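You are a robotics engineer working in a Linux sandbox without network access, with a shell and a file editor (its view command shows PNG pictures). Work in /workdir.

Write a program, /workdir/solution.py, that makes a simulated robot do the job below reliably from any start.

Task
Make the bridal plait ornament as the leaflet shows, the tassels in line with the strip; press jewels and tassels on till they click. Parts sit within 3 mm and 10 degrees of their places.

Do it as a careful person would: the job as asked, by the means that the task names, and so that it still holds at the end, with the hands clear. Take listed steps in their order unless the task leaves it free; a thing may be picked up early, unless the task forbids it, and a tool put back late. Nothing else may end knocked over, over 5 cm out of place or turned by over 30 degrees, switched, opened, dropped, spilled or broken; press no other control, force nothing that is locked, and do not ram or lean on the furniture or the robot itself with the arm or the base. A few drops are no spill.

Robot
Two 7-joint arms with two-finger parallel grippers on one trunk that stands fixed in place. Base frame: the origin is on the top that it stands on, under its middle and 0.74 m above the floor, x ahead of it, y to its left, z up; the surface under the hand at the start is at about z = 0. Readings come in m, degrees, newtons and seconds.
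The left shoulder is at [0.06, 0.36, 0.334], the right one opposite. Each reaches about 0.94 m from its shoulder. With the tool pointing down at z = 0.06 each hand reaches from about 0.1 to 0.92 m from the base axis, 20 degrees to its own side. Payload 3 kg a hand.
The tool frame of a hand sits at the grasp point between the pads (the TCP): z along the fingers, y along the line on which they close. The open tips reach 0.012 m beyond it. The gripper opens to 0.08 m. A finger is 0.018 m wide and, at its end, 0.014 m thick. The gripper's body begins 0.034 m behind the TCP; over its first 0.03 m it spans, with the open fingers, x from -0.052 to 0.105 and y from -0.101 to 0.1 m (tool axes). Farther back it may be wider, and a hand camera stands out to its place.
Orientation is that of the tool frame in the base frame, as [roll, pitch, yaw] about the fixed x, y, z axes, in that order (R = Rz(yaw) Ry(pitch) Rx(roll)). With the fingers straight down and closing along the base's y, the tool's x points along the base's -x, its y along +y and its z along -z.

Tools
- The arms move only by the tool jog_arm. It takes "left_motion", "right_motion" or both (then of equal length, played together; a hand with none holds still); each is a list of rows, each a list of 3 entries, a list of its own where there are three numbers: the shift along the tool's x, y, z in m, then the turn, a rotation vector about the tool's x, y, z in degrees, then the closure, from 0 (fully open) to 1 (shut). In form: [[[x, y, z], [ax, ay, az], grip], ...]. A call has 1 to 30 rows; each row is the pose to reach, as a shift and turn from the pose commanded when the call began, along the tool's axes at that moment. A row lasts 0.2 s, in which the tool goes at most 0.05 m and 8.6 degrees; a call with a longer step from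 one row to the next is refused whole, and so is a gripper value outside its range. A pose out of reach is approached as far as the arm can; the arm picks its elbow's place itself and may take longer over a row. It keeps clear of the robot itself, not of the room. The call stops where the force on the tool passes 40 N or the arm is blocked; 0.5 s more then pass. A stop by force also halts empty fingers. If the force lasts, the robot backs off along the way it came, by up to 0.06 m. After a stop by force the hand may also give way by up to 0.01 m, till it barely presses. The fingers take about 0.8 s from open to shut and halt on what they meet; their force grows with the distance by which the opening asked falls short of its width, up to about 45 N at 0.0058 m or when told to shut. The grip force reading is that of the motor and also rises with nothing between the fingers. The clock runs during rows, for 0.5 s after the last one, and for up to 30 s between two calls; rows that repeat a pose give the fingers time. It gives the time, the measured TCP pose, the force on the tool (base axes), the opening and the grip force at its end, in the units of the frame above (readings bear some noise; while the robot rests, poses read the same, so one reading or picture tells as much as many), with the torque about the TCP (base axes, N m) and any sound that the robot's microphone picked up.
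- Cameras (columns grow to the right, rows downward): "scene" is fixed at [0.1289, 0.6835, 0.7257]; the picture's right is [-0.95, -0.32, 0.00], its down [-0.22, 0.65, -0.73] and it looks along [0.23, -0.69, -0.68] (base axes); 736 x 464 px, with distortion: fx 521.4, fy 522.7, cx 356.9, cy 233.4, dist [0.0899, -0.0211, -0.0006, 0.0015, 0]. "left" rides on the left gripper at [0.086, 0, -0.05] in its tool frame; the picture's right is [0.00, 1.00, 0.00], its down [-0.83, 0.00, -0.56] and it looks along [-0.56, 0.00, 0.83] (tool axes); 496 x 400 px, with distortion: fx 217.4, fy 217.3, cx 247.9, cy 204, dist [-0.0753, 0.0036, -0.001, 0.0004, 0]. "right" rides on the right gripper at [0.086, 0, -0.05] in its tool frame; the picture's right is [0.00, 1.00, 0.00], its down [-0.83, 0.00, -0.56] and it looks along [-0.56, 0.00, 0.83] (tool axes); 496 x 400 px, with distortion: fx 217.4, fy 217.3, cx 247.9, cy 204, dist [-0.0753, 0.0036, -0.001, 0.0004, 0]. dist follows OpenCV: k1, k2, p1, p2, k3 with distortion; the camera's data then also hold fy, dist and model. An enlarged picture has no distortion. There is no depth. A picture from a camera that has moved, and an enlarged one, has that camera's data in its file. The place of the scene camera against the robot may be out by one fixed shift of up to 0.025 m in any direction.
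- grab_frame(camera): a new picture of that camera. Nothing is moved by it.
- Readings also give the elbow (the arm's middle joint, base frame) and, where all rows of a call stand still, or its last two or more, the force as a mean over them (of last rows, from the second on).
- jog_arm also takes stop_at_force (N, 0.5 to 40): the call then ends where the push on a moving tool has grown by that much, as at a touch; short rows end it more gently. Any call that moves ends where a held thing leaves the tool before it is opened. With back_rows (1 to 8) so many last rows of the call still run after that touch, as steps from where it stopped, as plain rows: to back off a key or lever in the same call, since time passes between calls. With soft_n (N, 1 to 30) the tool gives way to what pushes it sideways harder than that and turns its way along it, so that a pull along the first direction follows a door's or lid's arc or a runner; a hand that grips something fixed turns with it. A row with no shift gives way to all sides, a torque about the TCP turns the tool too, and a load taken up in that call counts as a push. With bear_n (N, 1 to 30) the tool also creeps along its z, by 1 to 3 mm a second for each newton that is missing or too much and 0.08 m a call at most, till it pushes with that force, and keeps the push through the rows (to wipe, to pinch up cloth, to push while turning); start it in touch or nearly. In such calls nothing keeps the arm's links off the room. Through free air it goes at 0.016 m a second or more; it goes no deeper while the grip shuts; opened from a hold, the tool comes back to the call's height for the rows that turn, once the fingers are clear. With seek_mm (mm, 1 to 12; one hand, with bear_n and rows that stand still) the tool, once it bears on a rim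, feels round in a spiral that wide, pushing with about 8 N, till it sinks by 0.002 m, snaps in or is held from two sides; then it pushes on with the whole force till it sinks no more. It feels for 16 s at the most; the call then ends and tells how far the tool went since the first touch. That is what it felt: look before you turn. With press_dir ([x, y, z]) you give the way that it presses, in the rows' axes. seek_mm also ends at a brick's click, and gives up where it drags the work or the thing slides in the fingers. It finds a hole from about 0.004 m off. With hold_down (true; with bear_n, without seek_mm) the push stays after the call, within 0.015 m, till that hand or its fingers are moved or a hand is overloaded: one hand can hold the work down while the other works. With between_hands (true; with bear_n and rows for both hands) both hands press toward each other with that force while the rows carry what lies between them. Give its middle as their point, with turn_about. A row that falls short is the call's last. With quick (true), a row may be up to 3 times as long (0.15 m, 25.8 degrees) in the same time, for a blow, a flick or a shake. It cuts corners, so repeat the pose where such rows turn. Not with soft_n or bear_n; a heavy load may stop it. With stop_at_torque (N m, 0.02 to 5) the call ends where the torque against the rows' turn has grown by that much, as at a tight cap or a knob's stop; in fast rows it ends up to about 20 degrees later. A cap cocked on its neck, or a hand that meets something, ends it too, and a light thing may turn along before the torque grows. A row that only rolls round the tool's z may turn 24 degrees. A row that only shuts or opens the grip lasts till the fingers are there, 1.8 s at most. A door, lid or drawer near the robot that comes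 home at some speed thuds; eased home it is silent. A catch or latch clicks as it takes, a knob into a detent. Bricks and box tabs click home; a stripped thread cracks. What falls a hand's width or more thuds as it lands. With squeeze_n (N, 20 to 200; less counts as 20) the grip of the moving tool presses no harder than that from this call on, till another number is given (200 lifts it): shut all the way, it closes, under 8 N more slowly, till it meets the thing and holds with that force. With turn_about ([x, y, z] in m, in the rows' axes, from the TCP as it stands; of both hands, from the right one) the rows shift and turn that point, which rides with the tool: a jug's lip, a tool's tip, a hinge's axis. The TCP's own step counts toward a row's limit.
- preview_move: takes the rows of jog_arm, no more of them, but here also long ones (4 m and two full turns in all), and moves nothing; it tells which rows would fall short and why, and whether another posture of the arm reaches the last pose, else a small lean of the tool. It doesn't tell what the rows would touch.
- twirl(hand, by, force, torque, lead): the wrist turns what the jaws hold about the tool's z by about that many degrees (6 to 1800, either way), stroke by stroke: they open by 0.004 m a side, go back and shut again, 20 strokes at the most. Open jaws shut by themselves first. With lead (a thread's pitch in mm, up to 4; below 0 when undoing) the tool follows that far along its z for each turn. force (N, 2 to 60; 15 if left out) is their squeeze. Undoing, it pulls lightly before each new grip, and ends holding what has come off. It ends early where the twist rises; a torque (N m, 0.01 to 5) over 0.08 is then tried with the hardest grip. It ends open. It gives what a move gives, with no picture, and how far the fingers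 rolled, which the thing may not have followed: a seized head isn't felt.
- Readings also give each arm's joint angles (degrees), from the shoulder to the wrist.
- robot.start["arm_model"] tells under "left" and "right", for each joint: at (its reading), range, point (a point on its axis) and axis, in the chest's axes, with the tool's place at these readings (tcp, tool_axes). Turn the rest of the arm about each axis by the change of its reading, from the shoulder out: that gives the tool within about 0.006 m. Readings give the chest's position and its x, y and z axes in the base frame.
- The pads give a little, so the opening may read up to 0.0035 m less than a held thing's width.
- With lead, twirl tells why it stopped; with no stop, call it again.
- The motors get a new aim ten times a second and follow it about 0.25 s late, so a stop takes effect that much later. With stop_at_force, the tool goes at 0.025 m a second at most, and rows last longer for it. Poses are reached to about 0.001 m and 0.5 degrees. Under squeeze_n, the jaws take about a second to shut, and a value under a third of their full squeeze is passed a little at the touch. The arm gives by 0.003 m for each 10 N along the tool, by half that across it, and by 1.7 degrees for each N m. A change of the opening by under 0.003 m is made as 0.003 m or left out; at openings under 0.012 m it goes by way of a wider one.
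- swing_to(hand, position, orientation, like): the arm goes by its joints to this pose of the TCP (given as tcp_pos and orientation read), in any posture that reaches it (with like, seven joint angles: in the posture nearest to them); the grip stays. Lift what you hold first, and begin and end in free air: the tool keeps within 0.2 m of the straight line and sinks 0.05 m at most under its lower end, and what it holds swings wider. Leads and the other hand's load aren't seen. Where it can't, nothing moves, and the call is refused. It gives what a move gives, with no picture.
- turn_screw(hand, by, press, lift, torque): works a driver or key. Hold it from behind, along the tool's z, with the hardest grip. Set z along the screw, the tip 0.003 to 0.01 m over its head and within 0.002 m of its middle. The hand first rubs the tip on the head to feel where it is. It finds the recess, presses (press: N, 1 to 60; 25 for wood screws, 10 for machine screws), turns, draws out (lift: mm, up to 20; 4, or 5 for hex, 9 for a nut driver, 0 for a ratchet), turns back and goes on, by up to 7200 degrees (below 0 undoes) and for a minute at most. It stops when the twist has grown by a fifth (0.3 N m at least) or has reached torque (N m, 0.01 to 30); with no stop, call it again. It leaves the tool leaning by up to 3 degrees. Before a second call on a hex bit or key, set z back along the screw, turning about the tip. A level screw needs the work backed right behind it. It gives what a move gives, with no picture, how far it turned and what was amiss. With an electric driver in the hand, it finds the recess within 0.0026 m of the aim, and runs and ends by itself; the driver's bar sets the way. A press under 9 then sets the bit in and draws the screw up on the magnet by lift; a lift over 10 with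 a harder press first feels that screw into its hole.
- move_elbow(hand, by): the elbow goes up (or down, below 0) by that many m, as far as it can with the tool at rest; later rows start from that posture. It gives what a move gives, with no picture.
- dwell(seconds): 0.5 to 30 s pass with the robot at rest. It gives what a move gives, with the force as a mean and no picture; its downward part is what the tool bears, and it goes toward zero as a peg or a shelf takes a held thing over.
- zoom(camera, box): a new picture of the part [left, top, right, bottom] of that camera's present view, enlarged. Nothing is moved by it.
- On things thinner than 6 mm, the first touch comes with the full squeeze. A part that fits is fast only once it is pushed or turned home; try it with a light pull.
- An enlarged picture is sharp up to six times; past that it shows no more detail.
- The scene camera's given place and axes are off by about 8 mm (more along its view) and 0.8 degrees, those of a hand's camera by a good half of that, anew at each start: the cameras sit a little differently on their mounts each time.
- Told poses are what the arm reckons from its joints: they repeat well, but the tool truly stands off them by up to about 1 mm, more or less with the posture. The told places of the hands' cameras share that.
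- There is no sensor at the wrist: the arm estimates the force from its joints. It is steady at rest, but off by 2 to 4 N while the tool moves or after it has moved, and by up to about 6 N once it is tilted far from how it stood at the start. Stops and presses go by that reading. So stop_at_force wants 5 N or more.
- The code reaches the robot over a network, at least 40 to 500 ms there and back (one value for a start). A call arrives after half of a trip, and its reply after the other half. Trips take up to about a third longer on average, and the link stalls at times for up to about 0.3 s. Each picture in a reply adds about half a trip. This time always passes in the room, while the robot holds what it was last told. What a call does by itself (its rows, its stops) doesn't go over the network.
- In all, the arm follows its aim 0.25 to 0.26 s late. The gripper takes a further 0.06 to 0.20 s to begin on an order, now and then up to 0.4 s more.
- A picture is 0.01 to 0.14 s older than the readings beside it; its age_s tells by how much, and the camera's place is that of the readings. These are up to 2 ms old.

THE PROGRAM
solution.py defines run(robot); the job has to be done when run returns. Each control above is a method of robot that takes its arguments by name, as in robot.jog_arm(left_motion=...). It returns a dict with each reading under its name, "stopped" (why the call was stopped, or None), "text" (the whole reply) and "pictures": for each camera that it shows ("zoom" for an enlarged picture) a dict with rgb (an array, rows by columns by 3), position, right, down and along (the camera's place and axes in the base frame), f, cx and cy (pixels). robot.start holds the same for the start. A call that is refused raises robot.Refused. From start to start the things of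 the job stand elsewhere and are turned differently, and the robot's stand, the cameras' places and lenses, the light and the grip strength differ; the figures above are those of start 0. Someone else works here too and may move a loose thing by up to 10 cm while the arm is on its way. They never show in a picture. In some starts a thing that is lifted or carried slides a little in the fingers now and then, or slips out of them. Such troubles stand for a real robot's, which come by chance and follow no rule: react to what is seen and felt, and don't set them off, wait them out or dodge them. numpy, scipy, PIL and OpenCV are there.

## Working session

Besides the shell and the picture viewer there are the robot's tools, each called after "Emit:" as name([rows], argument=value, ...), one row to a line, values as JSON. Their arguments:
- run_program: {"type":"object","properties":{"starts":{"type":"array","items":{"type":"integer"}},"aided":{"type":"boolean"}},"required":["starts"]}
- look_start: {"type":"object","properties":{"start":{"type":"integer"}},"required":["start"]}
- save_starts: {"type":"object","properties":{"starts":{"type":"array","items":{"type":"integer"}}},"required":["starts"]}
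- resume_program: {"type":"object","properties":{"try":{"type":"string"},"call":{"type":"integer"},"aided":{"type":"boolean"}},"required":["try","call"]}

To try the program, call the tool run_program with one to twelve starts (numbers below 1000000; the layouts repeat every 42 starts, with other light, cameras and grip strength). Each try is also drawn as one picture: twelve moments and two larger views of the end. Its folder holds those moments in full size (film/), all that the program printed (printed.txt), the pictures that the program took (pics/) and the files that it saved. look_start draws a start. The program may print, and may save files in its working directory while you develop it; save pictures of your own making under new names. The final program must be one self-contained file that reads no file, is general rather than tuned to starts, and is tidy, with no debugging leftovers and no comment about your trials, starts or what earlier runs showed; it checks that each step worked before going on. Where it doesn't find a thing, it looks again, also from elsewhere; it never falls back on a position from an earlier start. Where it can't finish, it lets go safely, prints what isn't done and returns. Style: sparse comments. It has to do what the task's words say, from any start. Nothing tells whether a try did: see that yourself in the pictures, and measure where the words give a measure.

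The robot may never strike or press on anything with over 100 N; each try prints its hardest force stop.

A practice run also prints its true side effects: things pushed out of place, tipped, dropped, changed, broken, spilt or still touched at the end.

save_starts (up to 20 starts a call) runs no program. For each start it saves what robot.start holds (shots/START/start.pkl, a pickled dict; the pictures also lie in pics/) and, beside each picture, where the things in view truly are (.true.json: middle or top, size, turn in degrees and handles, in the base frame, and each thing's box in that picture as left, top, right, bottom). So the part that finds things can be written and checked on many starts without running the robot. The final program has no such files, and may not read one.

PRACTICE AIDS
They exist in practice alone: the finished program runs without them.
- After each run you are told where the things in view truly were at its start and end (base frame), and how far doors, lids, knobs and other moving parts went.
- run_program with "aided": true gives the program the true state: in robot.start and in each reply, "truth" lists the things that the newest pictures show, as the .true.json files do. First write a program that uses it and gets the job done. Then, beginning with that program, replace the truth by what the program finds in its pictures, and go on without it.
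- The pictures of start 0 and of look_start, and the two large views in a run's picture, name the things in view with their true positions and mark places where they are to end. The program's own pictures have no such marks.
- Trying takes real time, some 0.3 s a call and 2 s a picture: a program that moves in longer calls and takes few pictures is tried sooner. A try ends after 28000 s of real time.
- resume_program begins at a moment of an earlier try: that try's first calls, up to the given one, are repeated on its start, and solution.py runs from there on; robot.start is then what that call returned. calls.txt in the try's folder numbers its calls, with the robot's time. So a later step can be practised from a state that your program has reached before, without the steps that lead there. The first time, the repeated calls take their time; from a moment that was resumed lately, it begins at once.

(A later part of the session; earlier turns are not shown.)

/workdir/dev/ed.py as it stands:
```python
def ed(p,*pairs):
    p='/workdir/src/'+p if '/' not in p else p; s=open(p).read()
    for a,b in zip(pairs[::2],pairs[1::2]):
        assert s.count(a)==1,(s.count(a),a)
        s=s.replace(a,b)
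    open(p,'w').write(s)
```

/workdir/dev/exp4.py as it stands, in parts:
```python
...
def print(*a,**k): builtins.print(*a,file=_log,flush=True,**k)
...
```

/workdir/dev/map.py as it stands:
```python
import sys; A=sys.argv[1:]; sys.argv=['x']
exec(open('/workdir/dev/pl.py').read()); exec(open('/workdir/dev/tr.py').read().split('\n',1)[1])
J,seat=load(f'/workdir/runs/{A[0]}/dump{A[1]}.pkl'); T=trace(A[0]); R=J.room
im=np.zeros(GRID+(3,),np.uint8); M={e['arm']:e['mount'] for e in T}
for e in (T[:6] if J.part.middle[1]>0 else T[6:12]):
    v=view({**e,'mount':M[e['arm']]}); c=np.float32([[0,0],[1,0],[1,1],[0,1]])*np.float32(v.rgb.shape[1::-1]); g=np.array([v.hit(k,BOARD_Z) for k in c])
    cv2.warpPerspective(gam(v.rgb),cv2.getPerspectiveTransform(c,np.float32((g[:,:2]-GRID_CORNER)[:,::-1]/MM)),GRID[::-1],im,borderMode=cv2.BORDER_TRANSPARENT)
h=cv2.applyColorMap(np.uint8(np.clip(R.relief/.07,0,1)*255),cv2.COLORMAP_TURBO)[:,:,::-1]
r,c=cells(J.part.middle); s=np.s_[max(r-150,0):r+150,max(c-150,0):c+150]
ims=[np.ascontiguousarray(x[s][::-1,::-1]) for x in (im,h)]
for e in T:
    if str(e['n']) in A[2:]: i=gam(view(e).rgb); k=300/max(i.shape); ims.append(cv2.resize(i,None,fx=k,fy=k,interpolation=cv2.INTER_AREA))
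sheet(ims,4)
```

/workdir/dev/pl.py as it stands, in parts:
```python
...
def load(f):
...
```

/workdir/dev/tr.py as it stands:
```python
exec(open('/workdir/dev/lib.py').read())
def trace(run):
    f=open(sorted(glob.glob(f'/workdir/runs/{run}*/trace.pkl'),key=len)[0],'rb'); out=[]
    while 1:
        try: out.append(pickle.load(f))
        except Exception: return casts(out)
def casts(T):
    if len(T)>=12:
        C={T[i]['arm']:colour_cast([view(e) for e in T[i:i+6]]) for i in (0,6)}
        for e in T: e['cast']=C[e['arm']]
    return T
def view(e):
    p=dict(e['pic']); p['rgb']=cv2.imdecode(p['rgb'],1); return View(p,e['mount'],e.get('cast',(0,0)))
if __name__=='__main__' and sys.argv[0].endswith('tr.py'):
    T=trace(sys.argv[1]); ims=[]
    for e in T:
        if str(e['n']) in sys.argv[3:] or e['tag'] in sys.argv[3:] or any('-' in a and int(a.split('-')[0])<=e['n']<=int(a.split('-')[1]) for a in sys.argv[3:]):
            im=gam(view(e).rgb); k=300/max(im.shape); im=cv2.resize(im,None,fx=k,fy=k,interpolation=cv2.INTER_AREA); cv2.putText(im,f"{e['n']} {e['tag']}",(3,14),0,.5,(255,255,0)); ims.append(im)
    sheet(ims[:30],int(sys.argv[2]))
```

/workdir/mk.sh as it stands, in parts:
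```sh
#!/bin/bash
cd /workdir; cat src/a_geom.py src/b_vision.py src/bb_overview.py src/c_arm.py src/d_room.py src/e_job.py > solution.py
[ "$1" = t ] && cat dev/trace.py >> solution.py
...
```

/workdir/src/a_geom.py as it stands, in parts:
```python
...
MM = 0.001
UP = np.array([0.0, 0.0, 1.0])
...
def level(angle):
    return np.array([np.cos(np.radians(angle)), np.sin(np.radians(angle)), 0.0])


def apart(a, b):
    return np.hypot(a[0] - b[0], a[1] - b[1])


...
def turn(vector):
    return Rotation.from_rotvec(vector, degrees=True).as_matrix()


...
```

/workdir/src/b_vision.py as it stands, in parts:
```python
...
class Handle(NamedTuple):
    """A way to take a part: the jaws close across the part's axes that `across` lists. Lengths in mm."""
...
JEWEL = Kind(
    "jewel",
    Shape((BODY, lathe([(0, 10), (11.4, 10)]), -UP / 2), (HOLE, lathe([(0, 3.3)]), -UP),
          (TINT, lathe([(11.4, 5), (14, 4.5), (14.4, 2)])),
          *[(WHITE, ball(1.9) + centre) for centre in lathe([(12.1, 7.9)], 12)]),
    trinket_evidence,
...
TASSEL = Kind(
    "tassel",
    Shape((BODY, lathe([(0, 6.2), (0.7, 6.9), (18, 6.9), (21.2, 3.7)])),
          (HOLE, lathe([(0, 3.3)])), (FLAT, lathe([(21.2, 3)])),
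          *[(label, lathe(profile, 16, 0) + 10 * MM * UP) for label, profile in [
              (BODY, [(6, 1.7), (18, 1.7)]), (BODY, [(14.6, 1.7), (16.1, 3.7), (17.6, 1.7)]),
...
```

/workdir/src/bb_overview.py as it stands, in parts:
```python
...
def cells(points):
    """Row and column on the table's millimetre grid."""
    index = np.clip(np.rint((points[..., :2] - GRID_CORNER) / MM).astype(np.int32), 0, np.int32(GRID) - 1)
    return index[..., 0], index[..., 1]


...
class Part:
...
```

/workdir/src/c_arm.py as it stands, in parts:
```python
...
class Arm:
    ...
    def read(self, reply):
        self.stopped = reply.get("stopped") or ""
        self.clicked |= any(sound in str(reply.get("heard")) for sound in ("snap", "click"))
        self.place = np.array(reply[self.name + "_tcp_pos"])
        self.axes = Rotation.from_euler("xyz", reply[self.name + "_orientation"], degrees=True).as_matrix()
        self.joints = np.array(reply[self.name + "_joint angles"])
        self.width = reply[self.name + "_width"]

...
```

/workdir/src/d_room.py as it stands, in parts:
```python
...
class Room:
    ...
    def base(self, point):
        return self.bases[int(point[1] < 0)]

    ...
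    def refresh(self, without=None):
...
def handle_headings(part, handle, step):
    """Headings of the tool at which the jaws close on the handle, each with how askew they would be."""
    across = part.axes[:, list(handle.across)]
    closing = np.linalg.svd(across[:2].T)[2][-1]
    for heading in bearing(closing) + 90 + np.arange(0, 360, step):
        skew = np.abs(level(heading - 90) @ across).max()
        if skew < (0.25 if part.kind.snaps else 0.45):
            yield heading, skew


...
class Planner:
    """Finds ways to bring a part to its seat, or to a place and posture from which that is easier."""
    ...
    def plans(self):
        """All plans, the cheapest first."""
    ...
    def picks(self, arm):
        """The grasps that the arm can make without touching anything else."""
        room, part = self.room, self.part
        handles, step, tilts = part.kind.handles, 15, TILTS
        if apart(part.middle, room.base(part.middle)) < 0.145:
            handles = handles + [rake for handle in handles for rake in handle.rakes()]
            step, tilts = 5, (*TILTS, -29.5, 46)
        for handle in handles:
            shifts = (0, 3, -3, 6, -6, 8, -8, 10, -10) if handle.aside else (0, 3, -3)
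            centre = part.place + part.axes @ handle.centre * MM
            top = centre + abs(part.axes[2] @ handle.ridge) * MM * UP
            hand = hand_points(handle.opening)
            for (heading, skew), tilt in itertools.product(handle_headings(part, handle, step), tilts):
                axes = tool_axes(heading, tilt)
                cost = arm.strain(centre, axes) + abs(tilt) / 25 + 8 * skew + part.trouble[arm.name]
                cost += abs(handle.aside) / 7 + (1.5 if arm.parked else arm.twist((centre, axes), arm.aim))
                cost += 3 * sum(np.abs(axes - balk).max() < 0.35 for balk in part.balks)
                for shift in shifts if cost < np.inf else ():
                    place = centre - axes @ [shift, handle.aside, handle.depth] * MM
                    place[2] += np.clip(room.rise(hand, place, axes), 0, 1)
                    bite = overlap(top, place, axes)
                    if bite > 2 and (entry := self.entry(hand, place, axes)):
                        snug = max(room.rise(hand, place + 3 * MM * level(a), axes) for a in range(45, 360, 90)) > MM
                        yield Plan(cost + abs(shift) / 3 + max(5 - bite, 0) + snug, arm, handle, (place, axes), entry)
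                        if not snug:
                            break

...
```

```bash
cd /workdir && cat src/a_geom.py src/b_vision.py
```

```text
import contextlib
import copy
import functools
import heapq
import itertools
from types import SimpleNamespace
from typing import NamedTuple

import cv2
import numpy as np
from scipy.optimize import least_squares
from scipy.spatial.distance import cdist
from scipy.spatial.transform import Rotation

MM = 0.001
UP = np.array([0.0, 0.0, 1.0])


# ---------------------------------------------------------------- geometry

def first(entry):
    return entry[0]


def unit(v):
    return v / (np.linalg.norm(v, axis=-1, keepdims=True) + 1e-12)


def wrap(angle):
    return (angle + 180) % 360 - 180


def bearing(v):
    return np.degrees(np.arctan2(v[1], v[0]))


def level(angle):
    return np.array([np.cos(np.radians(angle)), np.sin(np.radians(angle)), 0.0])


def apart(a, b):
    return np.hypot(a[0] - b[0], a[1] - b[1])


def at_height(p, z):
    return np.array([p[0], p[1], z])


def turn(vector):
    return Rotation.from_rotvec(vector, degrees=True).as_matrix()


def tool_axes(heading, tilt=0.0):
    """Fingers down with the camera toward `heading`; a positive tilt raises the camera."""
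    c, s = np.cos(np.radians(tilt)), np.sin(np.radians(tilt))
    x, z = level(heading) * c + UP * s, level(heading) * s - UP * c
    return np.column_stack([x, level(heading - 90), z])


def heading_of(axes):
    return bearing(axes[:, 1]) + 90


def lean(axes):
    return np.degrees(np.arccos(np.clip(axes[2, 2], -1, 1)))


def relative(pose, frame):
    return (pose[0] - frame[0]) @ frame[1], frame[1].T @ pose[1]


def carried(pose, frame):
    return frame[0] + frame[1] @ pose[0], frame[1] @ pose[1]


class View:
    """An enlarged hand picture with the camera's mounting error taken out."""

    def __init__(self, picture, mount, cast=(0, 0)):
        self.rgb, self.cast = picture["rgb"], cast
        self.f, self.centre = picture["f"], np.array([picture["cx"], picture["cy"]])
        self.told_axes = np.column_stack([picture[k] for k in ("right", "down", "along")])
        self.told_place = np.array(picture["position"])
        self.remount(mount)

    def remount(self, mount):
        self.place = self.told_place + self.told_axes @ mount[:3]
        self.axes = self.told_axes @ turn(mount[3:])

    def project(self, points):
        q = (points - self.place) @ self.axes
        return self.centre + self.f * q[..., :2] / np.maximum(q[..., 2:], 1e-3)

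    def scale(self, point):
        return self.f / ((point - self.place) @ self.axes[:, 2])

    def pixel_area(self, point):
        """The mm2 that a pixel covers at the point, square to the line of sight."""
        return unit(point - self.place) @ self.axes[:, 2] / (self.scale(point) * MM) ** 2

    def hit(self, pixel, z):
        ray = self.axes @ np.append((pixel - self.centre) / self.f, 1)
        return self.place + ray * (z - self.place[2]) / ray[2]


# ---------------------------------------------------------------- colours

BODY, WHITE, BLACK, HOLE, FLAT, TINT = range(1, 7)
WOOD = (0.32, 0.47)


def ramp(value, low, high):
    return np.float32(np.clip((value - low) / (high - low), 0, 1))


def morph(image, operation, size):
    return cv2.morphologyEx(image, operation, np.ones((int(size) | 1,) * 2, np.uint8))


def log_channels(view):
    return np.moveaxis(np.log(cv2.GaussianBlur(np.float32(view.rgb), (0, 0), 0.8) + 4), 2, 0)


def colour_cast(views):
    """How much warmer and yellower than usual the table's wood looks in these pictures."""
    warm, yellow = np.hstack([-np.diff(log_channels(view)[:, ::4, ::4].reshape(3, -1), axis=0) for view in views])
    woody = (warm > 0.08) & (warm < 0.65) & (yellow > 0.25) & (yellow < 0.9)
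    return [float(np.median(layer[woody])) - usual for layer, usual in zip((warm, yellow), WOOD)]


def colours(view, point):
    """Maps, from 0 to 1, of the colours that tell parts as far off as the point from the wood and the board."""
    (r, g, b), zoom = log_channels(view), view.scale(point) * MM
    warm, yellow, light = r - g - view.cast[0], g - b - view.cast[1], np.maximum.reduce([r, g, b])
    shade = np.percentile(light, 55) - light
    woody = (warm > 0.16) & (warm < 0.55) & (yellow > 0.26) & (yellow < 0.7) & (shade < 0.8)
    tone = [np.median(warm[woody]), np.median(yellow[woody])] if woody.mean() > 0.08 else WOOD
    pale = ramp(np.hypot(warm - 0.15 * tone[0], yellow - 0.1 * tone[1]) / np.hypot(*tone), 0.65, 0.45)
    slope = sum(np.hypot(*np.gradient(cv2.GaussianBlur(layer, (0, 0), 0.2 * zoom))) for layer in (g, warm))
    clipped = ramp(r, 5.45, 5.55) * ramp(warm, 0.15, 0.35)
    seen = SimpleNamespace(
        pale=pale,
        white=pale * ramp(shade, 0.9, 0.6),
        black=ramp(shade, 0.7, 1.0) * ramp(np.hypot(warm, yellow), 0.6, 0.4),
        blue=ramp(-yellow, 0.1, 0.25) * ramp(-warm, 0.2, 0.4),
        red=ramp(warm + 0.15 * clipped - np.maximum(yellow, 0), 0.45, 0.7),
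        orange=ramp(warm + 0.3 * clipped, 0.48, 0.66) * ramp(yellow, 0.7, 1.0),
        green=ramp(-warm, 0.35, 0.6) * ramp(yellow, 0.1, 0.3),
        stem=ramp(-warm, 0.15, 0.4) * ramp(r - b, -0.1, 0.2),
        bud=ramp(warm, -0.45, -0.2),
        gold=ramp(yellow - tone[1], 0.18, 0.36),
        brass=ramp(2 * warm + yellow, -0.8, 0.4) * ramp(yellow, 0.3, 0.6),
        glare=ramp(np.minimum(r, g), 5.48, 5.54),
        pit=ramp(morph(r, cv2.MORPH_BLACKHAT, 8 * zoom), 0.15, 0.5),
        rough=ramp(cv2.GaussianBlur(slope * zoom, (0, 0), 0.5 * zoom), 0.08, 0.3))
    olive = (1 - seen.blue) * (1 - pale) * ramp(tone[0] * np.clip(yellow / tone[1], 0, 1) - warm, 0.15, 0.3)
    seen.pink, seen.metal = seen.red, np.maximum(seen.gold, olive)
    seen.pearl = morph(seen.white, cv2.MORPH_TOPHAT, 7 * zoom)
    seen.body = morph(np.maximum.reduce([seen.black, seen.pearl, seen.red, seen.metal]), cv2.MORPH_CLOSE, zoom)
    seen.strip = seen.green * morph(morph(seen.green, cv2.MORPH_ERODE, 10 * zoom), cv2.MORPH_DILATE, 16 * zoom)
    return seen


def trinket_evidence(seen):
    body, gem = np.maximum(seen.body * (1 - seen.strip), seen.glare), np.maximum(seen.red, seen.green - seen.strip)
    return {BODY: 2 * body - 1 - 0.8 * np.maximum.reduce([seen.pearl, seen.black, gem]),
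            WHITE: body + 2 * seen.pearl - 1.5, BLACK: 0.7 * body + 1.3 * seen.black - 1, TINT: body + 2 * gem - 1.5,
            HOLE: 2 * (body + seen.rough - 1), FLAT: 2 * (body - seen.rough)}


def wreath_evidence(seen):
    bud, hole = np.maximum.reduce([seen.pale, seen.orange, seen.pink]), seen.pit * seen.bud
    return {BODY: 2 * bud + seen.stem - 1, TINT: seen.stem + 0.5 * bud,
            WHITE: 2 * seen.white - hole - 0.5, HOLE: 2 * hole + 0.5 * seen.bud - 0.5}


def stud_evidence(seen):
    return {BODY: 2 * seen.brass - 0.9, TINT: -0.5 * seen.brass}


def appraise(view, evidence, point, *zooms):
    """Copies of the view, at these px/mm, that carry a map of evidence for each label."""
    view.seen = colours(view, point)
    maps = evidence(view.seen)
    for zoom in zooms:
        small, factor = copy.copy(view), min(1, zoom / (view.scale(point) * MM))
        layers = [cv2.resize(maps.get(label, 0 * maps[BODY]), None, fx=factor, fy=factor,
                             interpolation=cv2.INTER_AREA) for label in range(TINT + 1)]
        small.evidence = np.dstack(layers)
        small.index = np.arange(layers[0].size, dtype=np.int32).reshape(layers[0].shape) * len(layers)
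        small.f, small.centre = view.f * factor, (view.centre + 0.5) * factor - 0.5
        yield small


# ---------------------------------------------------------------- fitting shapes to pictures

ANY = np.eye(6)


def climb(gain, size, step, finest):
    """Pattern search from zero for the top of `gain`."""
    x, best = np.zeros(size), gain(np.zeros(size))
    for _ in range(60):
        origin = x
        for direction in np.eye(size) * step:
            for trial in (x + direction, x - direction):
                if (value := gain(trial)) > best:
                    x, best = trial, value
                    break
        stride = x - origin
        while stride.any() and (value := gain(x + stride)) > best:
            x, best = x + stride, value
        if not stride.any():
            step /= 2
            if step < finest:
                break
    return x


class Shape:
    """Labelled convex pieces, drawn from far to near. A piece may name the point that it is ranked by."""

    def __init__(self, *pieces):
        self.labels, self.pieces = [piece[0] for piece in pieces], [piece[1] for piece in pieces]
        self.points = np.vstack(self.pieces)
        self.ends = np.cumsum([0] + [len(piece) for piece in self.pieces])
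        self.ranks = np.array([piece[2] if len(piece) > 2 else piece[1].mean(0) for piece in pieces])
        self.middle = (self.points.min(0) + self.points.max(0)) / 2
        self.radius = np.linalg.norm(self.points - self.middle, axis=1).max()

    def draw(self, view, place, axes):
        """Label picture of the shape and the pixel of its top left corner."""
        pixels = np.clip(view.project(self.points @ axes.T + place), -600, 1200)
        corner = np.floor(pixels.min(0)).astype(int)
        fixed = np.rint((pixels - corner) * 16).astype(np.int32)
        canvas = np.zeros(fixed.max(0)[::-1] // 16 + 2, np.uint8)
        for i in np.argsort(self.ranks @ ((view.place - place) @ axes), kind="stable"):
            cv2.fillConvexPoly(canvas, cv2.convexHull(fixed[self.ends[i]:self.ends[i + 1]]), self.labels[i], shift=4)
        return canvas, corner

    def overlay(self, view, place, axes):
        canvas, (u, v) = self.draw(view, place, axes)
        return cv2.warpAffine(canvas, np.float32([[1, 0, u], [0, 1, v]]), view.rgb.shape[1::-1],
                              flags=cv2.INTER_NEAREST)

    def support(self, view, place, axes):
        """The pixels that agree with the shape, less those that don't."""
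        canvas, (u, v) = self.draw(view, place, axes)
        canvas = canvas[max(-v, 0):, max(-u, 0):]
        index = view.index[max(v, 0):, max(u, 0):][:canvas.shape[0], :canvas.shape[1]]
        return view.evidence.take(index + canvas[:index.shape[0], :index.shape[1]]).sum()

    def score(self, views, place, axes):
        return np.mean([self.support(view, place, axes) * view.pixel_area(place + axes @ self.middle) for view in views])

    def likeness(self, view, place, axes):
        return self.support(view, place, axes) / np.count_nonzero(self.draw(view, place, axes)[0])

    def find(self, view, place, axes, reach):
        """Best score and pose among the level shifts of up to `reach`."""
        canvas, corner = self.draw(view, place, axes)
        pad = int(reach * view.scale(place)) + 1
        shift = np.float32(np.column_stack([np.eye(2), pad - corner]))
        size = (canvas.shape[1] + 2 * pad, canvas.shape[0] + 2 * pad)
        scores = sum(cv2.matchTemplate(cv2.warpAffine(view.evidence[..., label], shift, size),
                                       np.float32(canvas == label), cv2.TM_CCORR) for label in set(self.labels))
        _, best, _, pixel = cv2.minMaxLoc(scores)
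        place = view.hit(view.project(place) + pixel - pad, place[2])
        return best * view.pixel_area(place + axes @ self.middle), place, axes

    def triangulate(self, views, place, axes, reach):
        """Score and pose where the lines of sight to the best match in each view meet."""
        middles = [self.find(view, place, axes, reach)[1] + axes @ self.middle for view in views]
        across = [np.eye(3) - 0.999 * np.outer(*[unit(middle - view.place)] * 2) for view, middle in zip(views, middles)]
        place = np.linalg.solve(sum(across), sum(map(np.dot, across, middles))) - axes @ self.middle
        return self.score(views, place, axes), place, axes

    def fit(self, views, place, axes, freedom=ANY, step=0.5, finest=0.03):
        """Best score and pose nearby. The rows of `freedom` are the shifts and turns that are allowed."""
        def pose(x):
            turned = turn(5 * x[3:]) @ axes
            return place + x[:3] * MM + (axes - turned) @ self.middle, turned

        def image(p, a):
            return np.ravel([view.project(self.points @ a.T + p) / (view.scale(place) * MM) for view in views])

        motion = np.array([image(*pose(x)) for x in freedom]) - image(place, axes)
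        sizes, modes = np.linalg.eigh(2 * motion @ motion.T / motion.shape[1])
        basis = (modes / np.sqrt(sizes + 0.04)).T[::-1] @ freedom
        weights = [view.pixel_area(place) for view in views]

        def gain(x):
            trial = pose(x @ basis)
            return sum(weight * self.support(view, *trial) for view, weight in zip(views, weights))

        best = pose(climb(gain, len(basis), step, finest) @ basis)
        return self.score(views, *best), *best


def best_of(fits, count=1):
    return sorted(fits, key=first, reverse=True)[:count]


# ---------------------------------------------------------------- the kit

def lathe(profile, sides=20, axis=2):
    """Points of a convex turned piece; the profile lists (position on the axis, radius) in mm."""
    points = [at_height(r * level(a), z) for z, r in profile for a in np.arange(sides) * 360 / sides]
    return np.roll(points, axis + 1, axis=1) * MM


def ball(radius):
    return lathe([(radius * np.sin(a), radius * np.cos(a)) for a in np.radians([-75, -38, 0, 38, 75])], 10)


class Handle(NamedTuple):
    """A way to take a part: the jaws close across the part's axes that `across` lists. Lengths in mm."""
    centre: tuple
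    across: tuple
    width: float
    depth: float = 7
    ridge: tuple = (0, 0, 0)
    fits: bool = False
    aside: float = 0

    @property
    def opening(self):
        return min(self.width + 2 * abs(self.aside) + 9, 80) * MM

    def rakes(self):
        """The same grasp begun off centre, so that one finger of the open jaws draws the part in."""
        return [self._replace(fits=False, aside=side * (75 - self.width) / 2) for side in (1, -1)]


class Kind(NamedTuple):
    """A sort of part. Its origin is the mouth of its hole, z is up once fitted, x runs along a tassel."""
    name: str
    shape: Shape
    evidence: object
    rests: list
    handles: list
    settles: float
    lookalikes: tuple = ()
    snaps: bool = True


def wreath(diameter):
    r = diameter / 2
    shape = Shape((BODY, lathe([(0.5, r - 3.2), (5.5, r - 0.2), (10.3, r - 4.2)], 24), -UP),
                  (TINT, lathe([(8.3, r - 9.6)]), -UP / 2),
                  (WHITE, lathe([(9.7, 6.7), (11.6, 6.7)])), (HOLE, lathe([(11.6, 3.5)]), UP))
    rests = [np.eye(3)] + [turn(25 * level(a)) for a in range(0, 360, 60)]
    rim = Handle((0, 0, 3), (2,), diameter - 1, 6, (0, 0, 2), True)
    return Kind("wreath", shape, wreath_evidence, rests, [rim], settles=60, snaps=False)


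JEWEL = Kind(
    "jewel",
    Shape((BODY, lathe([(0, 10), (11.4, 10)]), -UP / 2), (HOLE, lathe([(0, 3.3)]), -UP),
          (TINT, lathe([(11.4, 5), (14, 4.5), (14.4, 2)])),
          *[(WHITE, ball(1.9) + centre) for centre in lathe([(12.1, 7.9)], 12)]),
    trinket_evidence,
    [np.eye(3), turn([180, 0, 0])] + [turn(lean * level(a)) for lean in (45, 90, 135) for a in range(0, 360, 30)],
    [Handle((0, 0, 5.7), (2,), 20, ridge=(0, 0, 5.5), fits=True), Handle((0, 0, 7.2), (0, 1), 14.5)],
    settles=40, lookalikes=(180,))

TASSEL = Kind(
    "tassel",
    Shape((BODY, lathe([(0, 6.2), (0.7, 6.9), (18, 6.9), (21.2, 3.7)])),
          (HOLE, lathe([(0, 3.3)])), (FLAT, lathe([(21.2, 3)])),
          *[(label, lathe(profile, 16, 0) + 10 * MM * UP) for label, profile in [
              (BODY, [(6, 1.7), (18, 1.7)]), (BODY, [(14.6, 1.7), (16.1, 3.7), (17.6, 1.7)]),
              (BODY, [(17.9, 2), (20.4, 5), (25.9, 8.6), (35.1, 10)]), (BLACK, [(35.1, 9.6), (59, 9.7), (62, 6.8)])]]),
    trinket_evidence,
    [turn(yaw * UP) @ turn([roll, 0, 0]) for yaw in range(0, 360, 15) for roll in (0, 60, 120)],
    [Handle((0, 0, 9), (0, 2), 13.5, ridge=(0, 0, 8), fits=True), Handle((42, 0, 10), (0,), 20),
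     Handle((27.5, 0, 10), (1, 2), 68.5)],
    settles=24, lookalikes=(45, 90, 135, 180, 225, 270, 315))

SMALL, MEDIUM, LARGE = wreath(39), wreath(48), wreath(57)

# The leaflet's pattern, from the tassel end: the stud's place along the strip (mm), wreath, its colour, jewel.
PATTERN = [(116.2, SMALL, "orange", "green"), (70.1, SMALL, "white", "red"),
           (19.4, MEDIUM, "pink", "green"), (-35.6, MEDIUM, "white", "red"),
           (-95.3, LARGE, "orange", "green"), (-159.3, LARGE, "white", "red")]
TASSEL_STUDS = [(188, 0), (158, 26), (158, -26)]
STRIP_LENGTH = 385
BOARD_Z, STRIP_Z, COLLAR_Z, PEG_Z, SHOULDER_Z, PIN_LENGTH = 0.012, 0.019, 0.02, 0.022, 0.0302, 0.0084

PIN_PIECE = (BODY, lathe([(0, 2.2), (5, 2.2), (8.4, 1.2)]))
PIN = Shape((BODY, lathe([(-0.5, 3), (0, 3)])), PIN_PIECE)
STUD = Shape((TINT, lathe([(-10.3, 11), (4, 9)]), -UP), (BODY, lathe([(-10.3, 3), (0, 3)])), PIN_PIECE)
```

```bash
cd /workdir && python dev/map.py 040_start33 552 550 552 && python dev/pl.py 040_start33/dump552
```

```text
tassel [190.77 233.18  10.6 ] lean 0 axis 0
```

View /workdir/dev/t.png

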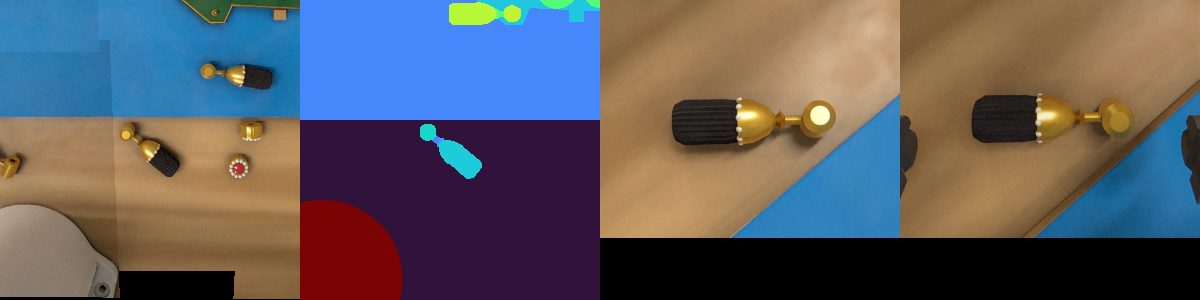

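```bash
cd /workdir && cat dev/lib.py && python - <<'E'
import json,glob,numpy as np
d=json.load(open('shots/33/pics/000_scene.true.json'))
print(type(d), (d if isinstance(d,list) else list(d.items()))[:2] if 0 else str(d)[:900])
E
cat src/bb_overview.py | head -70; ls dev
```

```text
import pickle,glob,time,sys
for _f in sorted(glob.glob('/workdir/src/[a-y]*.py')): exec(compile(open(_f).read(),_f,'exec'))
np.set_printoptions(suppress=True,precision=2,linewidth=200)
def datasets():
    for f in sorted(glob.glob('/workdir/runs/0*/data.pkl')): yield int(f.split('start')[1].split('/')[0]),pickle.load(open(f,'rb'))
def sheet(ims,nc,name='/workdir/dev/t.png',sc=1):
    ims=[np.dstack([i]*3) if i.ndim==2 else i for i in ims]
    h=max(i.shape[0] for i in ims); w=max(i.shape[1] for i in ims)
    T=np.zeros(((len(ims)+nc-1)//nc*h,nc*w,3),np.uint8)
    for k,i in enumerate(ims): T[k//nc*h:k//nc*h+i.shape[0],k%nc*w:k%nc*w+i.shape[1]]=i
    cv2.imwrite(name,cv2.resize(T[:,:,::-1],None,fx=sc,fy=sc,interpolation=cv2.INTER_AREA if sc<1 else cv2.INTER_CUBIC))
def overlay(view,shape,p,A,crop=None):
    c,(u,v)=shape.draw(view,p,A); im=(255*(view.rgb/255.)**0.7).astype(np.uint8)
    L=cv2.warpAffine(c,np.float32([[1,0,u],[0,1,v]]),im.shape[1::-1],flags=cv2.INTER_NEAREST)
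    e=(L!=np.roll(L,1,0))|(L!=np.roll(L,1,1)); im[e]=(255,0,255)
    if crop: 
        q=view.project(p); im=cv2.getRectSubPix(im,(crop,crop),(float(round(q[0]))+.5,float(round(q[1]))+.5))
    return im
def closeups(nm):
    M=pickle.load(open('/workdir/dev/mounts.pkl','rb')); out=[]
    for s,D in datasets():
        for t,arm,ps in D['parts']:
            if nm in t['name']: out.append((s,arm,t,[View(p,M[s,arm]) for p in ps],(s,arm) not in ((15,'right'),(25,'right'),(37,'right'),(31,'right'))))
    return out
def gam(im): return (255*(im/255.)**0.7).astype(np.uint8)
<class 'dict'> {'time_s': 0.0, 'things': [{'name': 'large bud wreath', 'centre': [0.448, 0.087, 0.028], 'size': [0.057, 0.057, 0.012], 'yaw': -90.0, 'tilt': 0, 'foot_top_z': [0.022, 0.034], 'box': [309, 133, 338, 161]}, {'name': 'large bud wreath', 'centre': [0.448, 0.342, 0.028], 'size': [0.057, 0.057, 0.012], 'yaw': -59.0, 'tilt': 0, 'foot_top_z': [0.022, 0.034], 'box': [174, 164, 206, 193]}, {'name': 'medium bud wreath', 'centre': [0.448, -0.083, 0.028], 'size': [0.048, 0.048, 0.012], 'yaw': -28.0, 'tilt': 0, 'foot_top_z': [0.022, 0.034], 'box': [396, 115, 421, 139]}, {'name': 'medium bud wreath', 'centre': [0.448, 0.257, 0.028], 'size': [0.048, 0.048, 0.012], 'yaw': 3.0, 'tilt': 0, 'foot_top_z': [0.022, 0.034], 'box': [222, 156, 248, 180]}, {'name': 'small bud wreath', 'centre': [0.448, 0.002, 0.028], 'size': [0.039, 0.039, 0.012], 'yaw': 34.0, 'tilt': 0, 'foot_top_z': [0.022, 0.034], 'box': [356, 

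# ---------------------------------------------------------------- the table seen from above

GRID_CORNER, GRID = np.array([-0.1, -0.8]), (800, 1500)


def cells(points):
    """Row and column on the table's millimetre grid."""
    index = np.clip(np.rint((points[..., :2] - GRID_CORNER) / MM).astype(np.int32), 0, np.int32(GRID) - 1)
    return index[..., 0], index[..., 1]


def spot(cell, z=0.0):
    return at_height(GRID_CORNER + np.array(cell) * MM, z)


def fill(grid, points, value):
    return cv2.fillConvexPoly(grid, cv2.convexHull(np.column_stack(cells(points)[::-1])), float(value))


def ring_mean(image, inner, outer):
    r = np.hypot(*np.mgrid[-int(outer):int(outer) + 1, -int(outer):int(outer) + 1])
    kernel = np.float32((r >= inner) & (r <= outer))
    return cv2.filter2D(image, -1, kernel / kernel.sum())


def peaks(score, floor, spacing):
    while (top := cv2.minMaxLoc(score))[1] > floor:
        yield top[1], top[3][::-1]
        cv2.circle(score, top[3], spacing, 0, -1)


def blobs(mask, least):
    """Connected areas of at least so many cells, the largest first."""
    _, labels, stats, _ = cv2.connectedComponentsWithStats(np.uint8(mask))
    return [labels == i + 1 for i in np.argsort(-stats[1:, 4]) if stats[i + 1, 4] >= least]


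class Part:
    def __init__(self, kind, colour, middle, axes, score):
        self.kind, self.colour, self.score = kind, colour, score
        self.place, self.axes = middle - axes @ kind.shape.middle, axes
        self.trouble, self.visits, self.balks = {"left": 0, "right": 0}, [], []

    @property
    def pose(self):
        return self.place, self.axes

    @property
    def middle(self):
        return self.place + self.axes @ self.kind.shape.middle

    @property
    def pieces(self):
        return [piece @ self.axes.T + self.place for piece in self.kind.shape.pieces]


class Overview:
    """Pictures from one place, laid out on the table's grid as colour maps."""

    def __init__(self, views):
        self.eye = views[0].place
        names = "pale white black blue red pink orange green stem gold metal pearl body".split()
        maps = {name: np.zeros(GRID, np.float32) for name in names}
        for view in views:
            corners = np.float32([[0, 0], [1, 0], [1, 1], [0, 1]]) * np.float32(view.rgb.shape[1::-1])
            ground = np.array([view.hit(corner, BOARD_Z) for corner in corners])
            warp = cv2.getPerspectiveTransform(corners, np.float32((ground[:, :2] - GRID_CORNER)[:, ::-1] / MM))
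            seen = vars(colours(view, ground.mean(0)))
            for name in names:
base0.py
cal1.py
cal2.py
col.py
collect.py
ed.py
exp1.py
exp2.py
exp3.py
exp4.py
exp5.py
exp6.py
exp7.py
fit1.py
fit2.py
held.pkl
held.py
l.sh
lib.py
loc.py
locall.py
m0.png
m1.png
m2.png
m3.png
map.py
mont.py
mounts.pkl
mounts.py
ov.py
ov1.py
ov2.py
ov3.py
pl.py
prev.py
prev2.py
sum.py
t.png
tile.py
tone.py
tr.py
trace.py
v1.py
v2.py
v3.py
wall.py
x.py
```

```bash
cd /workdir && cat > dev/scatter.py <<'E'
import json,glob,numpy as np,cv2
im=np.full((500,1300,3),255,np.uint8)
def px(p): return (int(650-p[1]*1000),int(480-p[0]*1000))
for b in ((0.06,0.36),(0.06,-0.36)): cv2.circle(im,px(b),80,(150,150,150),-1)
cv2.circle(im,px((-0.03,0)),92,(150,150,150),-1)
for s in range(42):
    seen={}
    for f in glob.glob(f'shots/{s}/pics/*.true.json'):
        for t in json.load(open(f))['things']: seen[(t['name'],tuple(t['centre']))]=t
    for t in seen.values():
        n=t['name']
        if 'tassel' in n:
            a=np.radians(t['yaw']); d=np.array([np.cos(a),np.sin(a),0])*0.03; c=np.array(t['centre'])
            cv2.line(im,px(c-d),px(c+d),(0,0,0) if s not in(36,37,38,39,41) else (255,0,0),2)
        elif 'jewel' in n: cv2.circle(im,px(t['centre']),4,(0,0,255) if s not in(36,37,38,39,41) else (255,0,255),-1)
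        elif 'strip' in n: cv2.circle(im,px(t['centre']),4,(0,160,0),-1)
cv2.imwrite('dev/t.png',im)
E
python dev/scatter.py
```

```text
(no output)
```

View /workdir/dev/t.png

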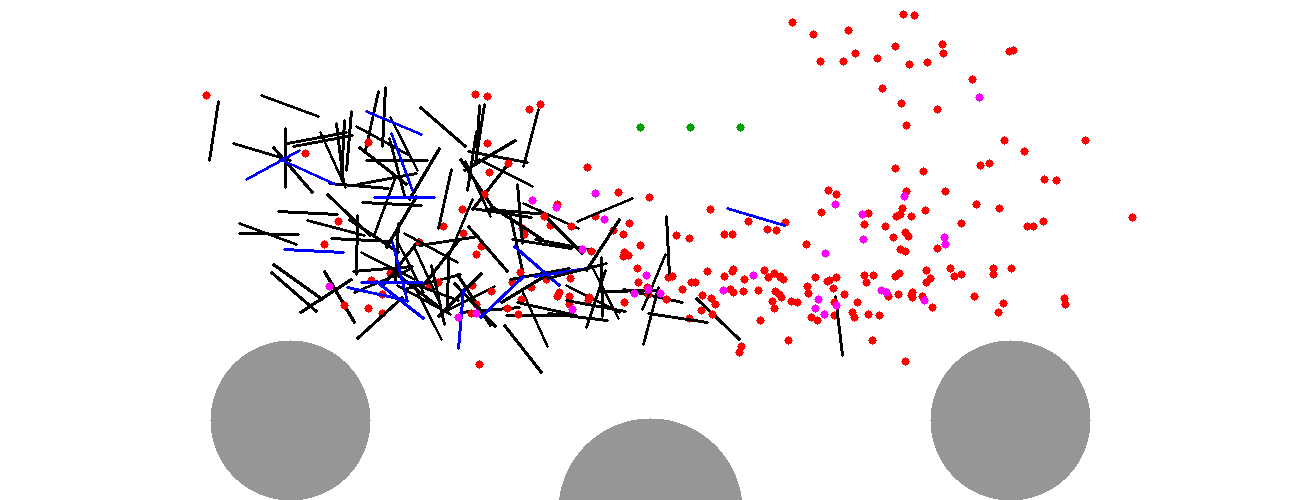

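```bash
cd /workdir && cat > dev/mc.py <<'E'
import sys; A=sys.argv[1:]; sys.argv=['x']
exec(open('/workdir/dev/pl.py').read())
J,seat=load('/workdir/runs/040_start33/dump552.pkl'); R=J.room
kind=TASSEL if A[0]=='t' else JEWEL
if kind is JEWEL: seat=R.seats[8]; seat.part=None
rng=np.random.default_rng(int(A[2]) if A[2:] else 0); n=bad=0; costs=[]
while n<int(A[1]):
    R.loose=[]; R.refresh()
    roll=rng.choice([0,0,108,-108,72,-72] if kind is TASSEL else [0,90,180]); yaw=rng.uniform(-180,180)
    axes=turn(yaw*UP)@turn([roll,0,0]); m=np.array([rng.uniform(.15,.22),rng.uniform(.12,.44),0])
    p=Part(kind,None if kind is TASSEL else seat.colour,m,axes,1); P=np.vstack(p.pieces); p.place[2]-=P[:,2].min(); P=np.vstack(p.pieces)
    if R.relief[cells(P)].max()>0 or np.hypot(*(P-R.base(m))[:,:2].T).min()<0.09: continue
    R.loose=[p]; n+=1; t0=time.time()
    pl=next(Planner(R,p,seat).plans(),None)
    if not pl or pl.handle.aside: bad+=not pl; print('NONE' if not pl else f'rake w{pl.handle.width} {pl.cost:.1f}',(m*1000).round()[:2],round(yaw),roll,f'd{apart(m,R.base(m)):.3f} {time.time()-t0:.1f}s')
print(bad,n)
E
time python dev/mc.py t 120
```

```text
NONE [212. 419.] -5 108 d0.163 0.0s
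NONE [167. 400.] 103 108 d0.114 0.2s
NONE [181. 425.] 154 -108 d0.138 0.2s
NONE [160. 431.] 165 -72 d0.123 0.2s
rake w68.5 18.4 [179. 382.] -76 0 d0.121 0.6s
rake w68.5 39.0 [169. 396.] -69 108 d0.115 0.5s
NONE [163. 402.] -66 -72 d0.111 0.1s
NONE [172. 347.] 63 -72 d0.113 0.2s
NONE [173. 375.] 108 0 d0.114 0.2s
NONE [183. 257.] -153 72 d0.161 0.0s
rake w68.5 35.8 [187. 380.] 117 -108 d0.129 0.8s
rake w68.5 29.0 [181. 308.] 91 -72 d0.131 7.3s
rake w20 37.0 [164. 284.] 160 -108 d0.129 1.3s
NONE [167. 383.] -57 108 d0.109 0.2s
rake w68.5 27.8 [199. 343.] -98 72 d0.140 6.6s
NONE [155. 296.] -102 0 d0.115 0.2s
NONE [190. 289.] -50 72 d0.149 0.0s
rake w68.5 17.6 [177. 301.] 40 108 d0.131 1.8s
rake w68.5 35.6 [172. 405.] 75 -72 d0.121 0.6s
NONE [161. 341.] 90 0 d0.103 0.3s
NONE [162. 392.] 116 -108 d0.107 0.1s
rake w68.5 32.8 [165. 304.] 60 -72 d0.119 2.2s
rake w68.5 27.6 [166. 265.] -125 72 d0.142 6.2s
NONE [214. 422.] 78 0 d0.166 0.0s
rake w68.5 19.8 [169. 301.] 102 108 d0.124 0.6s
NONE [159. 391.] 114 -108 d0.104 0.1s
15 120
real	2m7.761s
user	2m7.736s
sys	0m0.120s
```

```bash
cd /workdir && rm -rf bak/src4 && cp -r src bak/src4 && python - <<'E'
exec(open('dev/ed.py').read())
ed('src/b_vision.py','''    aside: float = 0

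    @property
    def opening(self):
        return min(self.width + 2 * abs(self.aside) + 9, 80) * MM

    def rakes(self):
        """The same grasp begun off centre, so that one finger of the open jaws draws the part in."""
        return [self._replace(fits=False, aside=side * (75 - self.width) / 2) for side in (1, -1)]
''','''    aside: float = 0
    askew: float = 0

    @property
    def opening(self):
        c, s, _ = level(abs(self.askew))
        return min((self.width + 18 * s) / c + 2 * abs(self.aside) + 9, 80) * MM

    def makeshifts(self):
        """The same grasp begun off centre or askew, so that the closing jaws draw the part in or turn it."""
        for side in (1, -1):
            yield self._replace(fits=False, aside=side * (75 - self.width) / 2)
            for angle in self.turns:
                yield self._replace(fits=False, askew=side * angle)
''','''    fits: bool = False
''','''    fits: bool = False
    turns: tuple = ()
''','''[Handle((0, 0, 9), (0, 2), 13.5, ridge=(0, 0, 8), fits=True), Handle((42, 0, 10), (0,), 20),
     Handle((27.5, 0, 10), (1, 2), 68.5)],''','''[Handle((0, 0, 9), (0, 2), 13.5, ridge=(0, 0, 8), fits=True, turns=(25, 45)),
     Handle((42, 0, 10), (0,), 20, turns=(25, 45)), Handle((27.5, 0, 10), (1, 2), 68.5)],''')
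ed('src/d_room.py','''        if skew < (0.25 if part.kind.snaps else 0.45):
            yield heading, skew''','''        if skew < (0.25 if part.kind.snaps else 0.45):
            yield heading + handle.askew, skew''',
'''< 0.145:
            handles = handles + [rake for handle in handles for rake in handle.rakes()]''','''< 0.2:
            handles = handles + [makeshift for handle in handles for makeshift in handle.makeshifts()]''',
'''if handle.aside else (0, 3, -3)''','''if handle.aside or handle.askew else (0, 3, -3)''',
'''cost += abs(handle.aside) / 7 + (1.5''','''cost += abs(handle.aside + handle.askew) / 7 + (1.5''')
ed('dev/mc.py',"pl.handle.aside:","pl.handle.aside or pl.handle.askew:","rake w{pl.handle.width}","a{pl.handle.aside} s{pl.handle.askew} w{pl.handle.width}")
E
python dev/pl.py 040_start33/dump552; time python dev/mc.py t 120
```

```text
tassel [190.77 233.18  10.6 ] lean 0 axis 0
  12.4 right w68.5 [ 6. -3.  7.] [186. 232.  18.] h331 t-15 e[ 0.  0. 26.] -> False [145.  49.  19.] h330 t-15 1.5s
  13.4 right w13.5 [  0. -31.  17.] [232. 235.  26.] h51 t0 e[ 0.  0. 26.] -> False [189.  37.  26.] h30 t0 1.8s
  13.4 right w13.5 [ 0. 31. 17.] [232. 235.  26.] h231 t0 e[ 0.  0. 26.] -> False [189.  37.  26.] h210 t0 2.1s
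  13.1 right w68.5 [ 6. -3.  7.] [187. 232.  19.] h331 t-25 e[ 0.  0. 26.] -> False [146.  48.  19.] h330 t-25 2.5s
  15.1 right w20 [ 3. -0.  7.] [180. 217.  16.] h76 t15 e[ 0.  0. 26.] -> False [256.  88.  28.] h60 t15 2.9s
  15.3 right w20 [-0. -0.  7.] [181. 219.  17.] h76 t30 e[ 0.  0. 26.] -> False [253.  97.  29.] h30 t30 3.0s
a-27.5 s0 w20 17.8 [220. 434.] -42 0 d0.176 3.1s
a0 s-25 w20 36.0 [212. 419.] -5 108 d0.163 3.0s
NONE [167. 400.] 103 108 d0.114 0.2s
a0 s25 w20 36.7 [181. 425.] 154 -108 d0.138 3.0s
a-3.25 s0 w68.5 15.0 [200. 418.] 84 0 d0.152 4.1s
a0 s25 w20 37.4 [160. 431.] 165 -72 d0.123 0.7s
a-3.25 s0 w68.5 18.4 [179. 382.] -76 0 d0.121 0.9s
a-3.25 s0 w68.5 39.0 [169. 396.] -69 108 d0.115 0.9s
NONE [163. 402.] -66 -72 d0.111 0.2s
a-3.25 s0 w68.5 12.2 [217. 416.] 60 0 d0.167 2.3s
a0 s-45 w20 40.5 [172. 347.] 63 -72 d0.113 0.8s
a0 s25 w13.5 18.3 [173. 375.] 108 0 d0.114 1.5s
a-27.5 s0 w20 31.9 [219. 432.] -27 72 d0.174 4.0s
a-3.25 s0 w68.5 10.6 [157. 245.] 25 0 d0.150 2.4s
a0 s-25 w20 28.0 [183. 257.] -153 72 d0.161 3.5s
a3.25 s0 w68.5 35.8 [187. 380.] 117 -108 d0.129 1.0s
a0 s25 w20 30.8 [162. 245.] -54 -108 d0.154 4.0s
a3.25 s0 w68.5 29.0 [181. 308.] 91 -72 d0.131 7.2s
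a-27.5 s0 w20 37.0 [164. 284.] 160 -108 d0.129 1.9s
a3.25 s0 w68.5 24.6 [155. 199.] 40 -72 d0.187 4.5s
NONE [167. 383.] -57 108 d0.109 0.3s
a-3.25 s0 w68.5 29.9 [202. 326.] -96 108 d0.147 7.1s
a3.25 s0 w68.5 17.0 [156. 233.] 81 108 d0.159 3.4s
a-3.25 s0 w68.5 27.8 [199. 343.] -98 72 d0.140 5.4s
a0 s25 w20 19.2 [155. 296.] -102 0 d0.115 2.6s
a3.25 s0 w68.5 19.4 [171. 209.] -37 72 d0.187 1.5s
a0 s25 w20 31.3 [190. 289.] -50 72 d0.149 4.7s
a-3.25 s0 w68.5 17.6 [177. 301.] 40 108 d0.131 1.9s
a3.25 s0 w68.5 10.9 [197. 302.] -83 0 d0.149 1.7s
a0 s-25 w20 31.9 [172. 405.] 75 -72 d0.121 2.4s
NONE [161. 341.] 90 0 d0.103 0.4s
a3.25 s0 w68.5 27.8 [206. 264.] -91 108 d0.175 6.0s
NONE [162. 392.] 116 -108 d0.107 0.2s
a0 s-25 w20 30.2 [167. 214.] -43 108 d0.181 4.0s
a3.25 s0 w68.5 32.8 [165. 304.] 60 -72 d0.119 2.3s
a3.25 s0 w68.5 27.6 [166. 265.] -125 72 d0.142 6.2s
a-3.25 s0 w68.5 13.6 [214. 422.] 78 0 d0.166 2.4s
a3.25 s0 w68.5 32.9 [190. 433.] 83 -108 d0.149 6.1s
a-3.25 s0 w68.5 19.8 [169. 301.] 102 108 d0.124 0.7s
NONE [159. 391.] 114 -108 d0.104 0.2s
6 120
real	4m16.321s
user	4m16.409s
sys	0m0.068s
```

```bash
cd /workdir && cat dev/trace.py
```

```text
import builtins,time,pickle,traceback
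_log=open('log.txt','w'); np.set_printoptions(suppress=True,precision=1,linewidth=200)
_T={'t':[],'time':0,'n':0,'pic':None,'t0':time.time()}; _D=open('trace.pkl','wb')
def log(*a): builtins.print(f"{_T['n']:3d} {_T['time']:4.0f}",*a,file=_log,flush=True)
class _Rb:
    def __init__(s,r): s.r=r; s.start=r.start; s.Refused=r.Refused
    def __getattr__(s,k):
        f=getattr(s.r,k)
        def g(**kw):
            _T['n']+=1
            try: d=f(**kw)
            except s.Refused as e: log('  REFUSED',k,str(e)[:150]); raise
            _T['time']=d.get('time_s',_T['time'])
            if k=='zoom':
                t=d.get('truth',[]); _T['t']=t['things'] if isinstance(t,dict) else t
                p=dict(d['pictures']['zoom']); p['rgb']=cv2.imencode('.png',p['rgb'])[1]; _T['pic']=p
                st=[f.name for f in traceback.extract_stack() if f.name in ('overlook','calibrate','inspect','decide','holding','find_pin','look_around','check_seat')]
                J=_T['job']; P=J.part; a=[a for a in J.arms if a.name==kw['camera']][0]
                pickle.dump(dict(n=_T['n'],tag=st[-1] if st else '',pic=p,mount=a.mount,tool=(a.place,a.axes),truth=_T['t'],arm=a.name,part=P and (P.kind.name,P.kind.shape.radius,P.place,P.axes),strip=(J.room.origin,J.room.heading)),_D); _D.flush()
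            if k=='preview_move' and 'fall short' in d['text']: log('    preview',d['text'][28:170].replace('\n',' '))
            if d.get('heard'): log('    heard',d['heard'])
            if d.get('stopped'): a=_T['job'].arm; log('    stop',d['stopped'].split(': ',1)[-1][:60],a and np.array(d[a.name+'_tcp_pos'])*1000,a and d[a.name+'_wrist_force'])
            return d
        return g
def _err(part,pose=None):
    mid=part.middle if pose is None else pose[0]+pose[1]@part.kind.shape.middle
    T=[t for t in _T['t'] if part.kind.name in t['name']]
    if not T: return ''
    t=min(T,key=lambda t:np.linalg.norm(t['centre']-mid)); return f"| true-est {(t['centre']-mid)*1000} tilt {t['tilt']} yaw {t['yaw']}"
def _pose(p): return f"{p[0]*1000} h{heading_of(p[1])%360:.0f} t{np.degrees(np.arctan2(p[1][2,0],-p[1][2,2])):.0f}"
def _hold(h): return f"{h[0]*1000} pitch {np.degrees(np.arctan2(h[1][0,2],-h[1][2,2])):.1f} yaw {bearing(h[1][:,0]):.0f}"
def _wrap(name,before=None,after=None):
    f=getattr(Job,name)
    def g(s,*a,**k):
        if before and (m:=before(s,*a)): log(m)
        r=f(s,*a,**k)
        if after and (m:=after(s,r,*a)): log(m)
        return r
    setattr(Job,name,g)
_wrap('calibrate',None,lambda s,r:f"cal {s.arm.name} {s.arm.mount*[1e3,1e3,1e3,1,1,1]} {s.room.origin*1000} {s.room.heading:.2f}")
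_stock=lambda s,r,*a:"stock "+' '.join(f"{p.kind.name[0]}{str(p.colour)[0]}({p.middle[0]*1000:.0f},{p.middle[1]*1000:.0f}){p.score:.2f}" for p in s.room.loose)
_wrap('take_stock',None,_stock); _wrap('look_around',None,_stock)
_wrap('fill',lambda s,seat:f"== {seat.name}  (real {time.time()-_T['t0']:.0f} cpu {time.process_time():.0f})")
_wrap('locate',None,lambda s,r,p,*a:f"  loc {s.arm.name[0]} {p.colour} {p.place*1000} lean {lean(p.axes):.0f} yaw {bearing(p.axes[:,0]):.0f} {_err(p)}")
_wrap('take',lambda s,p,pl:f"  take {pl.cost:.1f} w{pl.handle.width} {_pose(pl.pick)} -> {'FIT' if pl.fits else 'RELAY'} {_pose(pl.drop)}",lambda s,r,*a:f"    width {s.arm.width*1000:.1f} held {_hold(s.held)} j{s.arm.joints.round()}")
_wrap('holding',None,lambda s,r:f"    holding {r} w{s.arm.width*1000:.1f}" if not r or s.part.kind is LARGE else None)
def _slide(s,*a):
    if not _T['t']: return
    s.arm.look(s.arm.place,0.03); p=carried(s.held,s.arm.pose); mid=p[0]+p[1]@s.part.kind.shape.middle
    t=min(_T['t'],key=lambda t:np.linalg.norm(t['centre']-mid)); return f"    slide(tool) {(t['centre']-mid)@s.arm.axes*1000} tilt {t['tilt']}/{lean(p[1]):.0f} yaw {t['yaw']}"
_wrap('press_home',_slide)
_wrap('straighten',None,lambda s,r:f"    straight h{heading_of(s.arm.axes)%360:.1f} {_err(s.part,carried(s.held,s.arm.pose))}")
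_wrap('find_pin',None,lambda s,r,seat:f"    pin origin {s.room.origin[:2]*1000}")
_wrap('release',lambda s:f"    release {_pose((s.arm.place,s.arm.axes))} j{s.arm.joints.round()}")
_wrap('recover',lambda s,e,*a:f"  SETBACK {type(e).__name__} {str(e)[:110]} {_err(s.part) if s.part else ''}")
def _dump(s,e,seat):
    if _T.setdefault('dumps',0)<6 and not isinstance(e,(Lost,Slipped)):
        _T['dumps']+=1; P=lambda p:(p.kind.name,p.kind.shape.radius,p.colour,p.place,p.axes,p.score,p is s.part)
        pickle.dump(dict(tall=np.float16(s.room.tall),cloth=np.float16(s.room.cloth),strip=(s.room.origin,s.room.heading),loose=[P(p) for p in s.room.loose],seats=[x.part and P(x.part) for x in s.room.seats],seat=s.room.seats.index(seat),arm=s.arm and s.arm.name,aim=s.arm and s.arm.aim,held=s.held),open(f"dump{_T['n']}.pkl",'wb'))
_wrap('recover',_dump)
def run(robot):
    _T['job']=j=Job(_Rb(robot))
    try: j.run()
    except Exception: log(traceback.format_exc()); print('CRASH')
    log('END',f"real {time.time()-_T['t0']:.0f} cpu {time.process_time():.0f} MB {__import__('resource').getrusage(0).ru_maxrss//1000}",[s.name for s in j.room.seats if not s.part])
```

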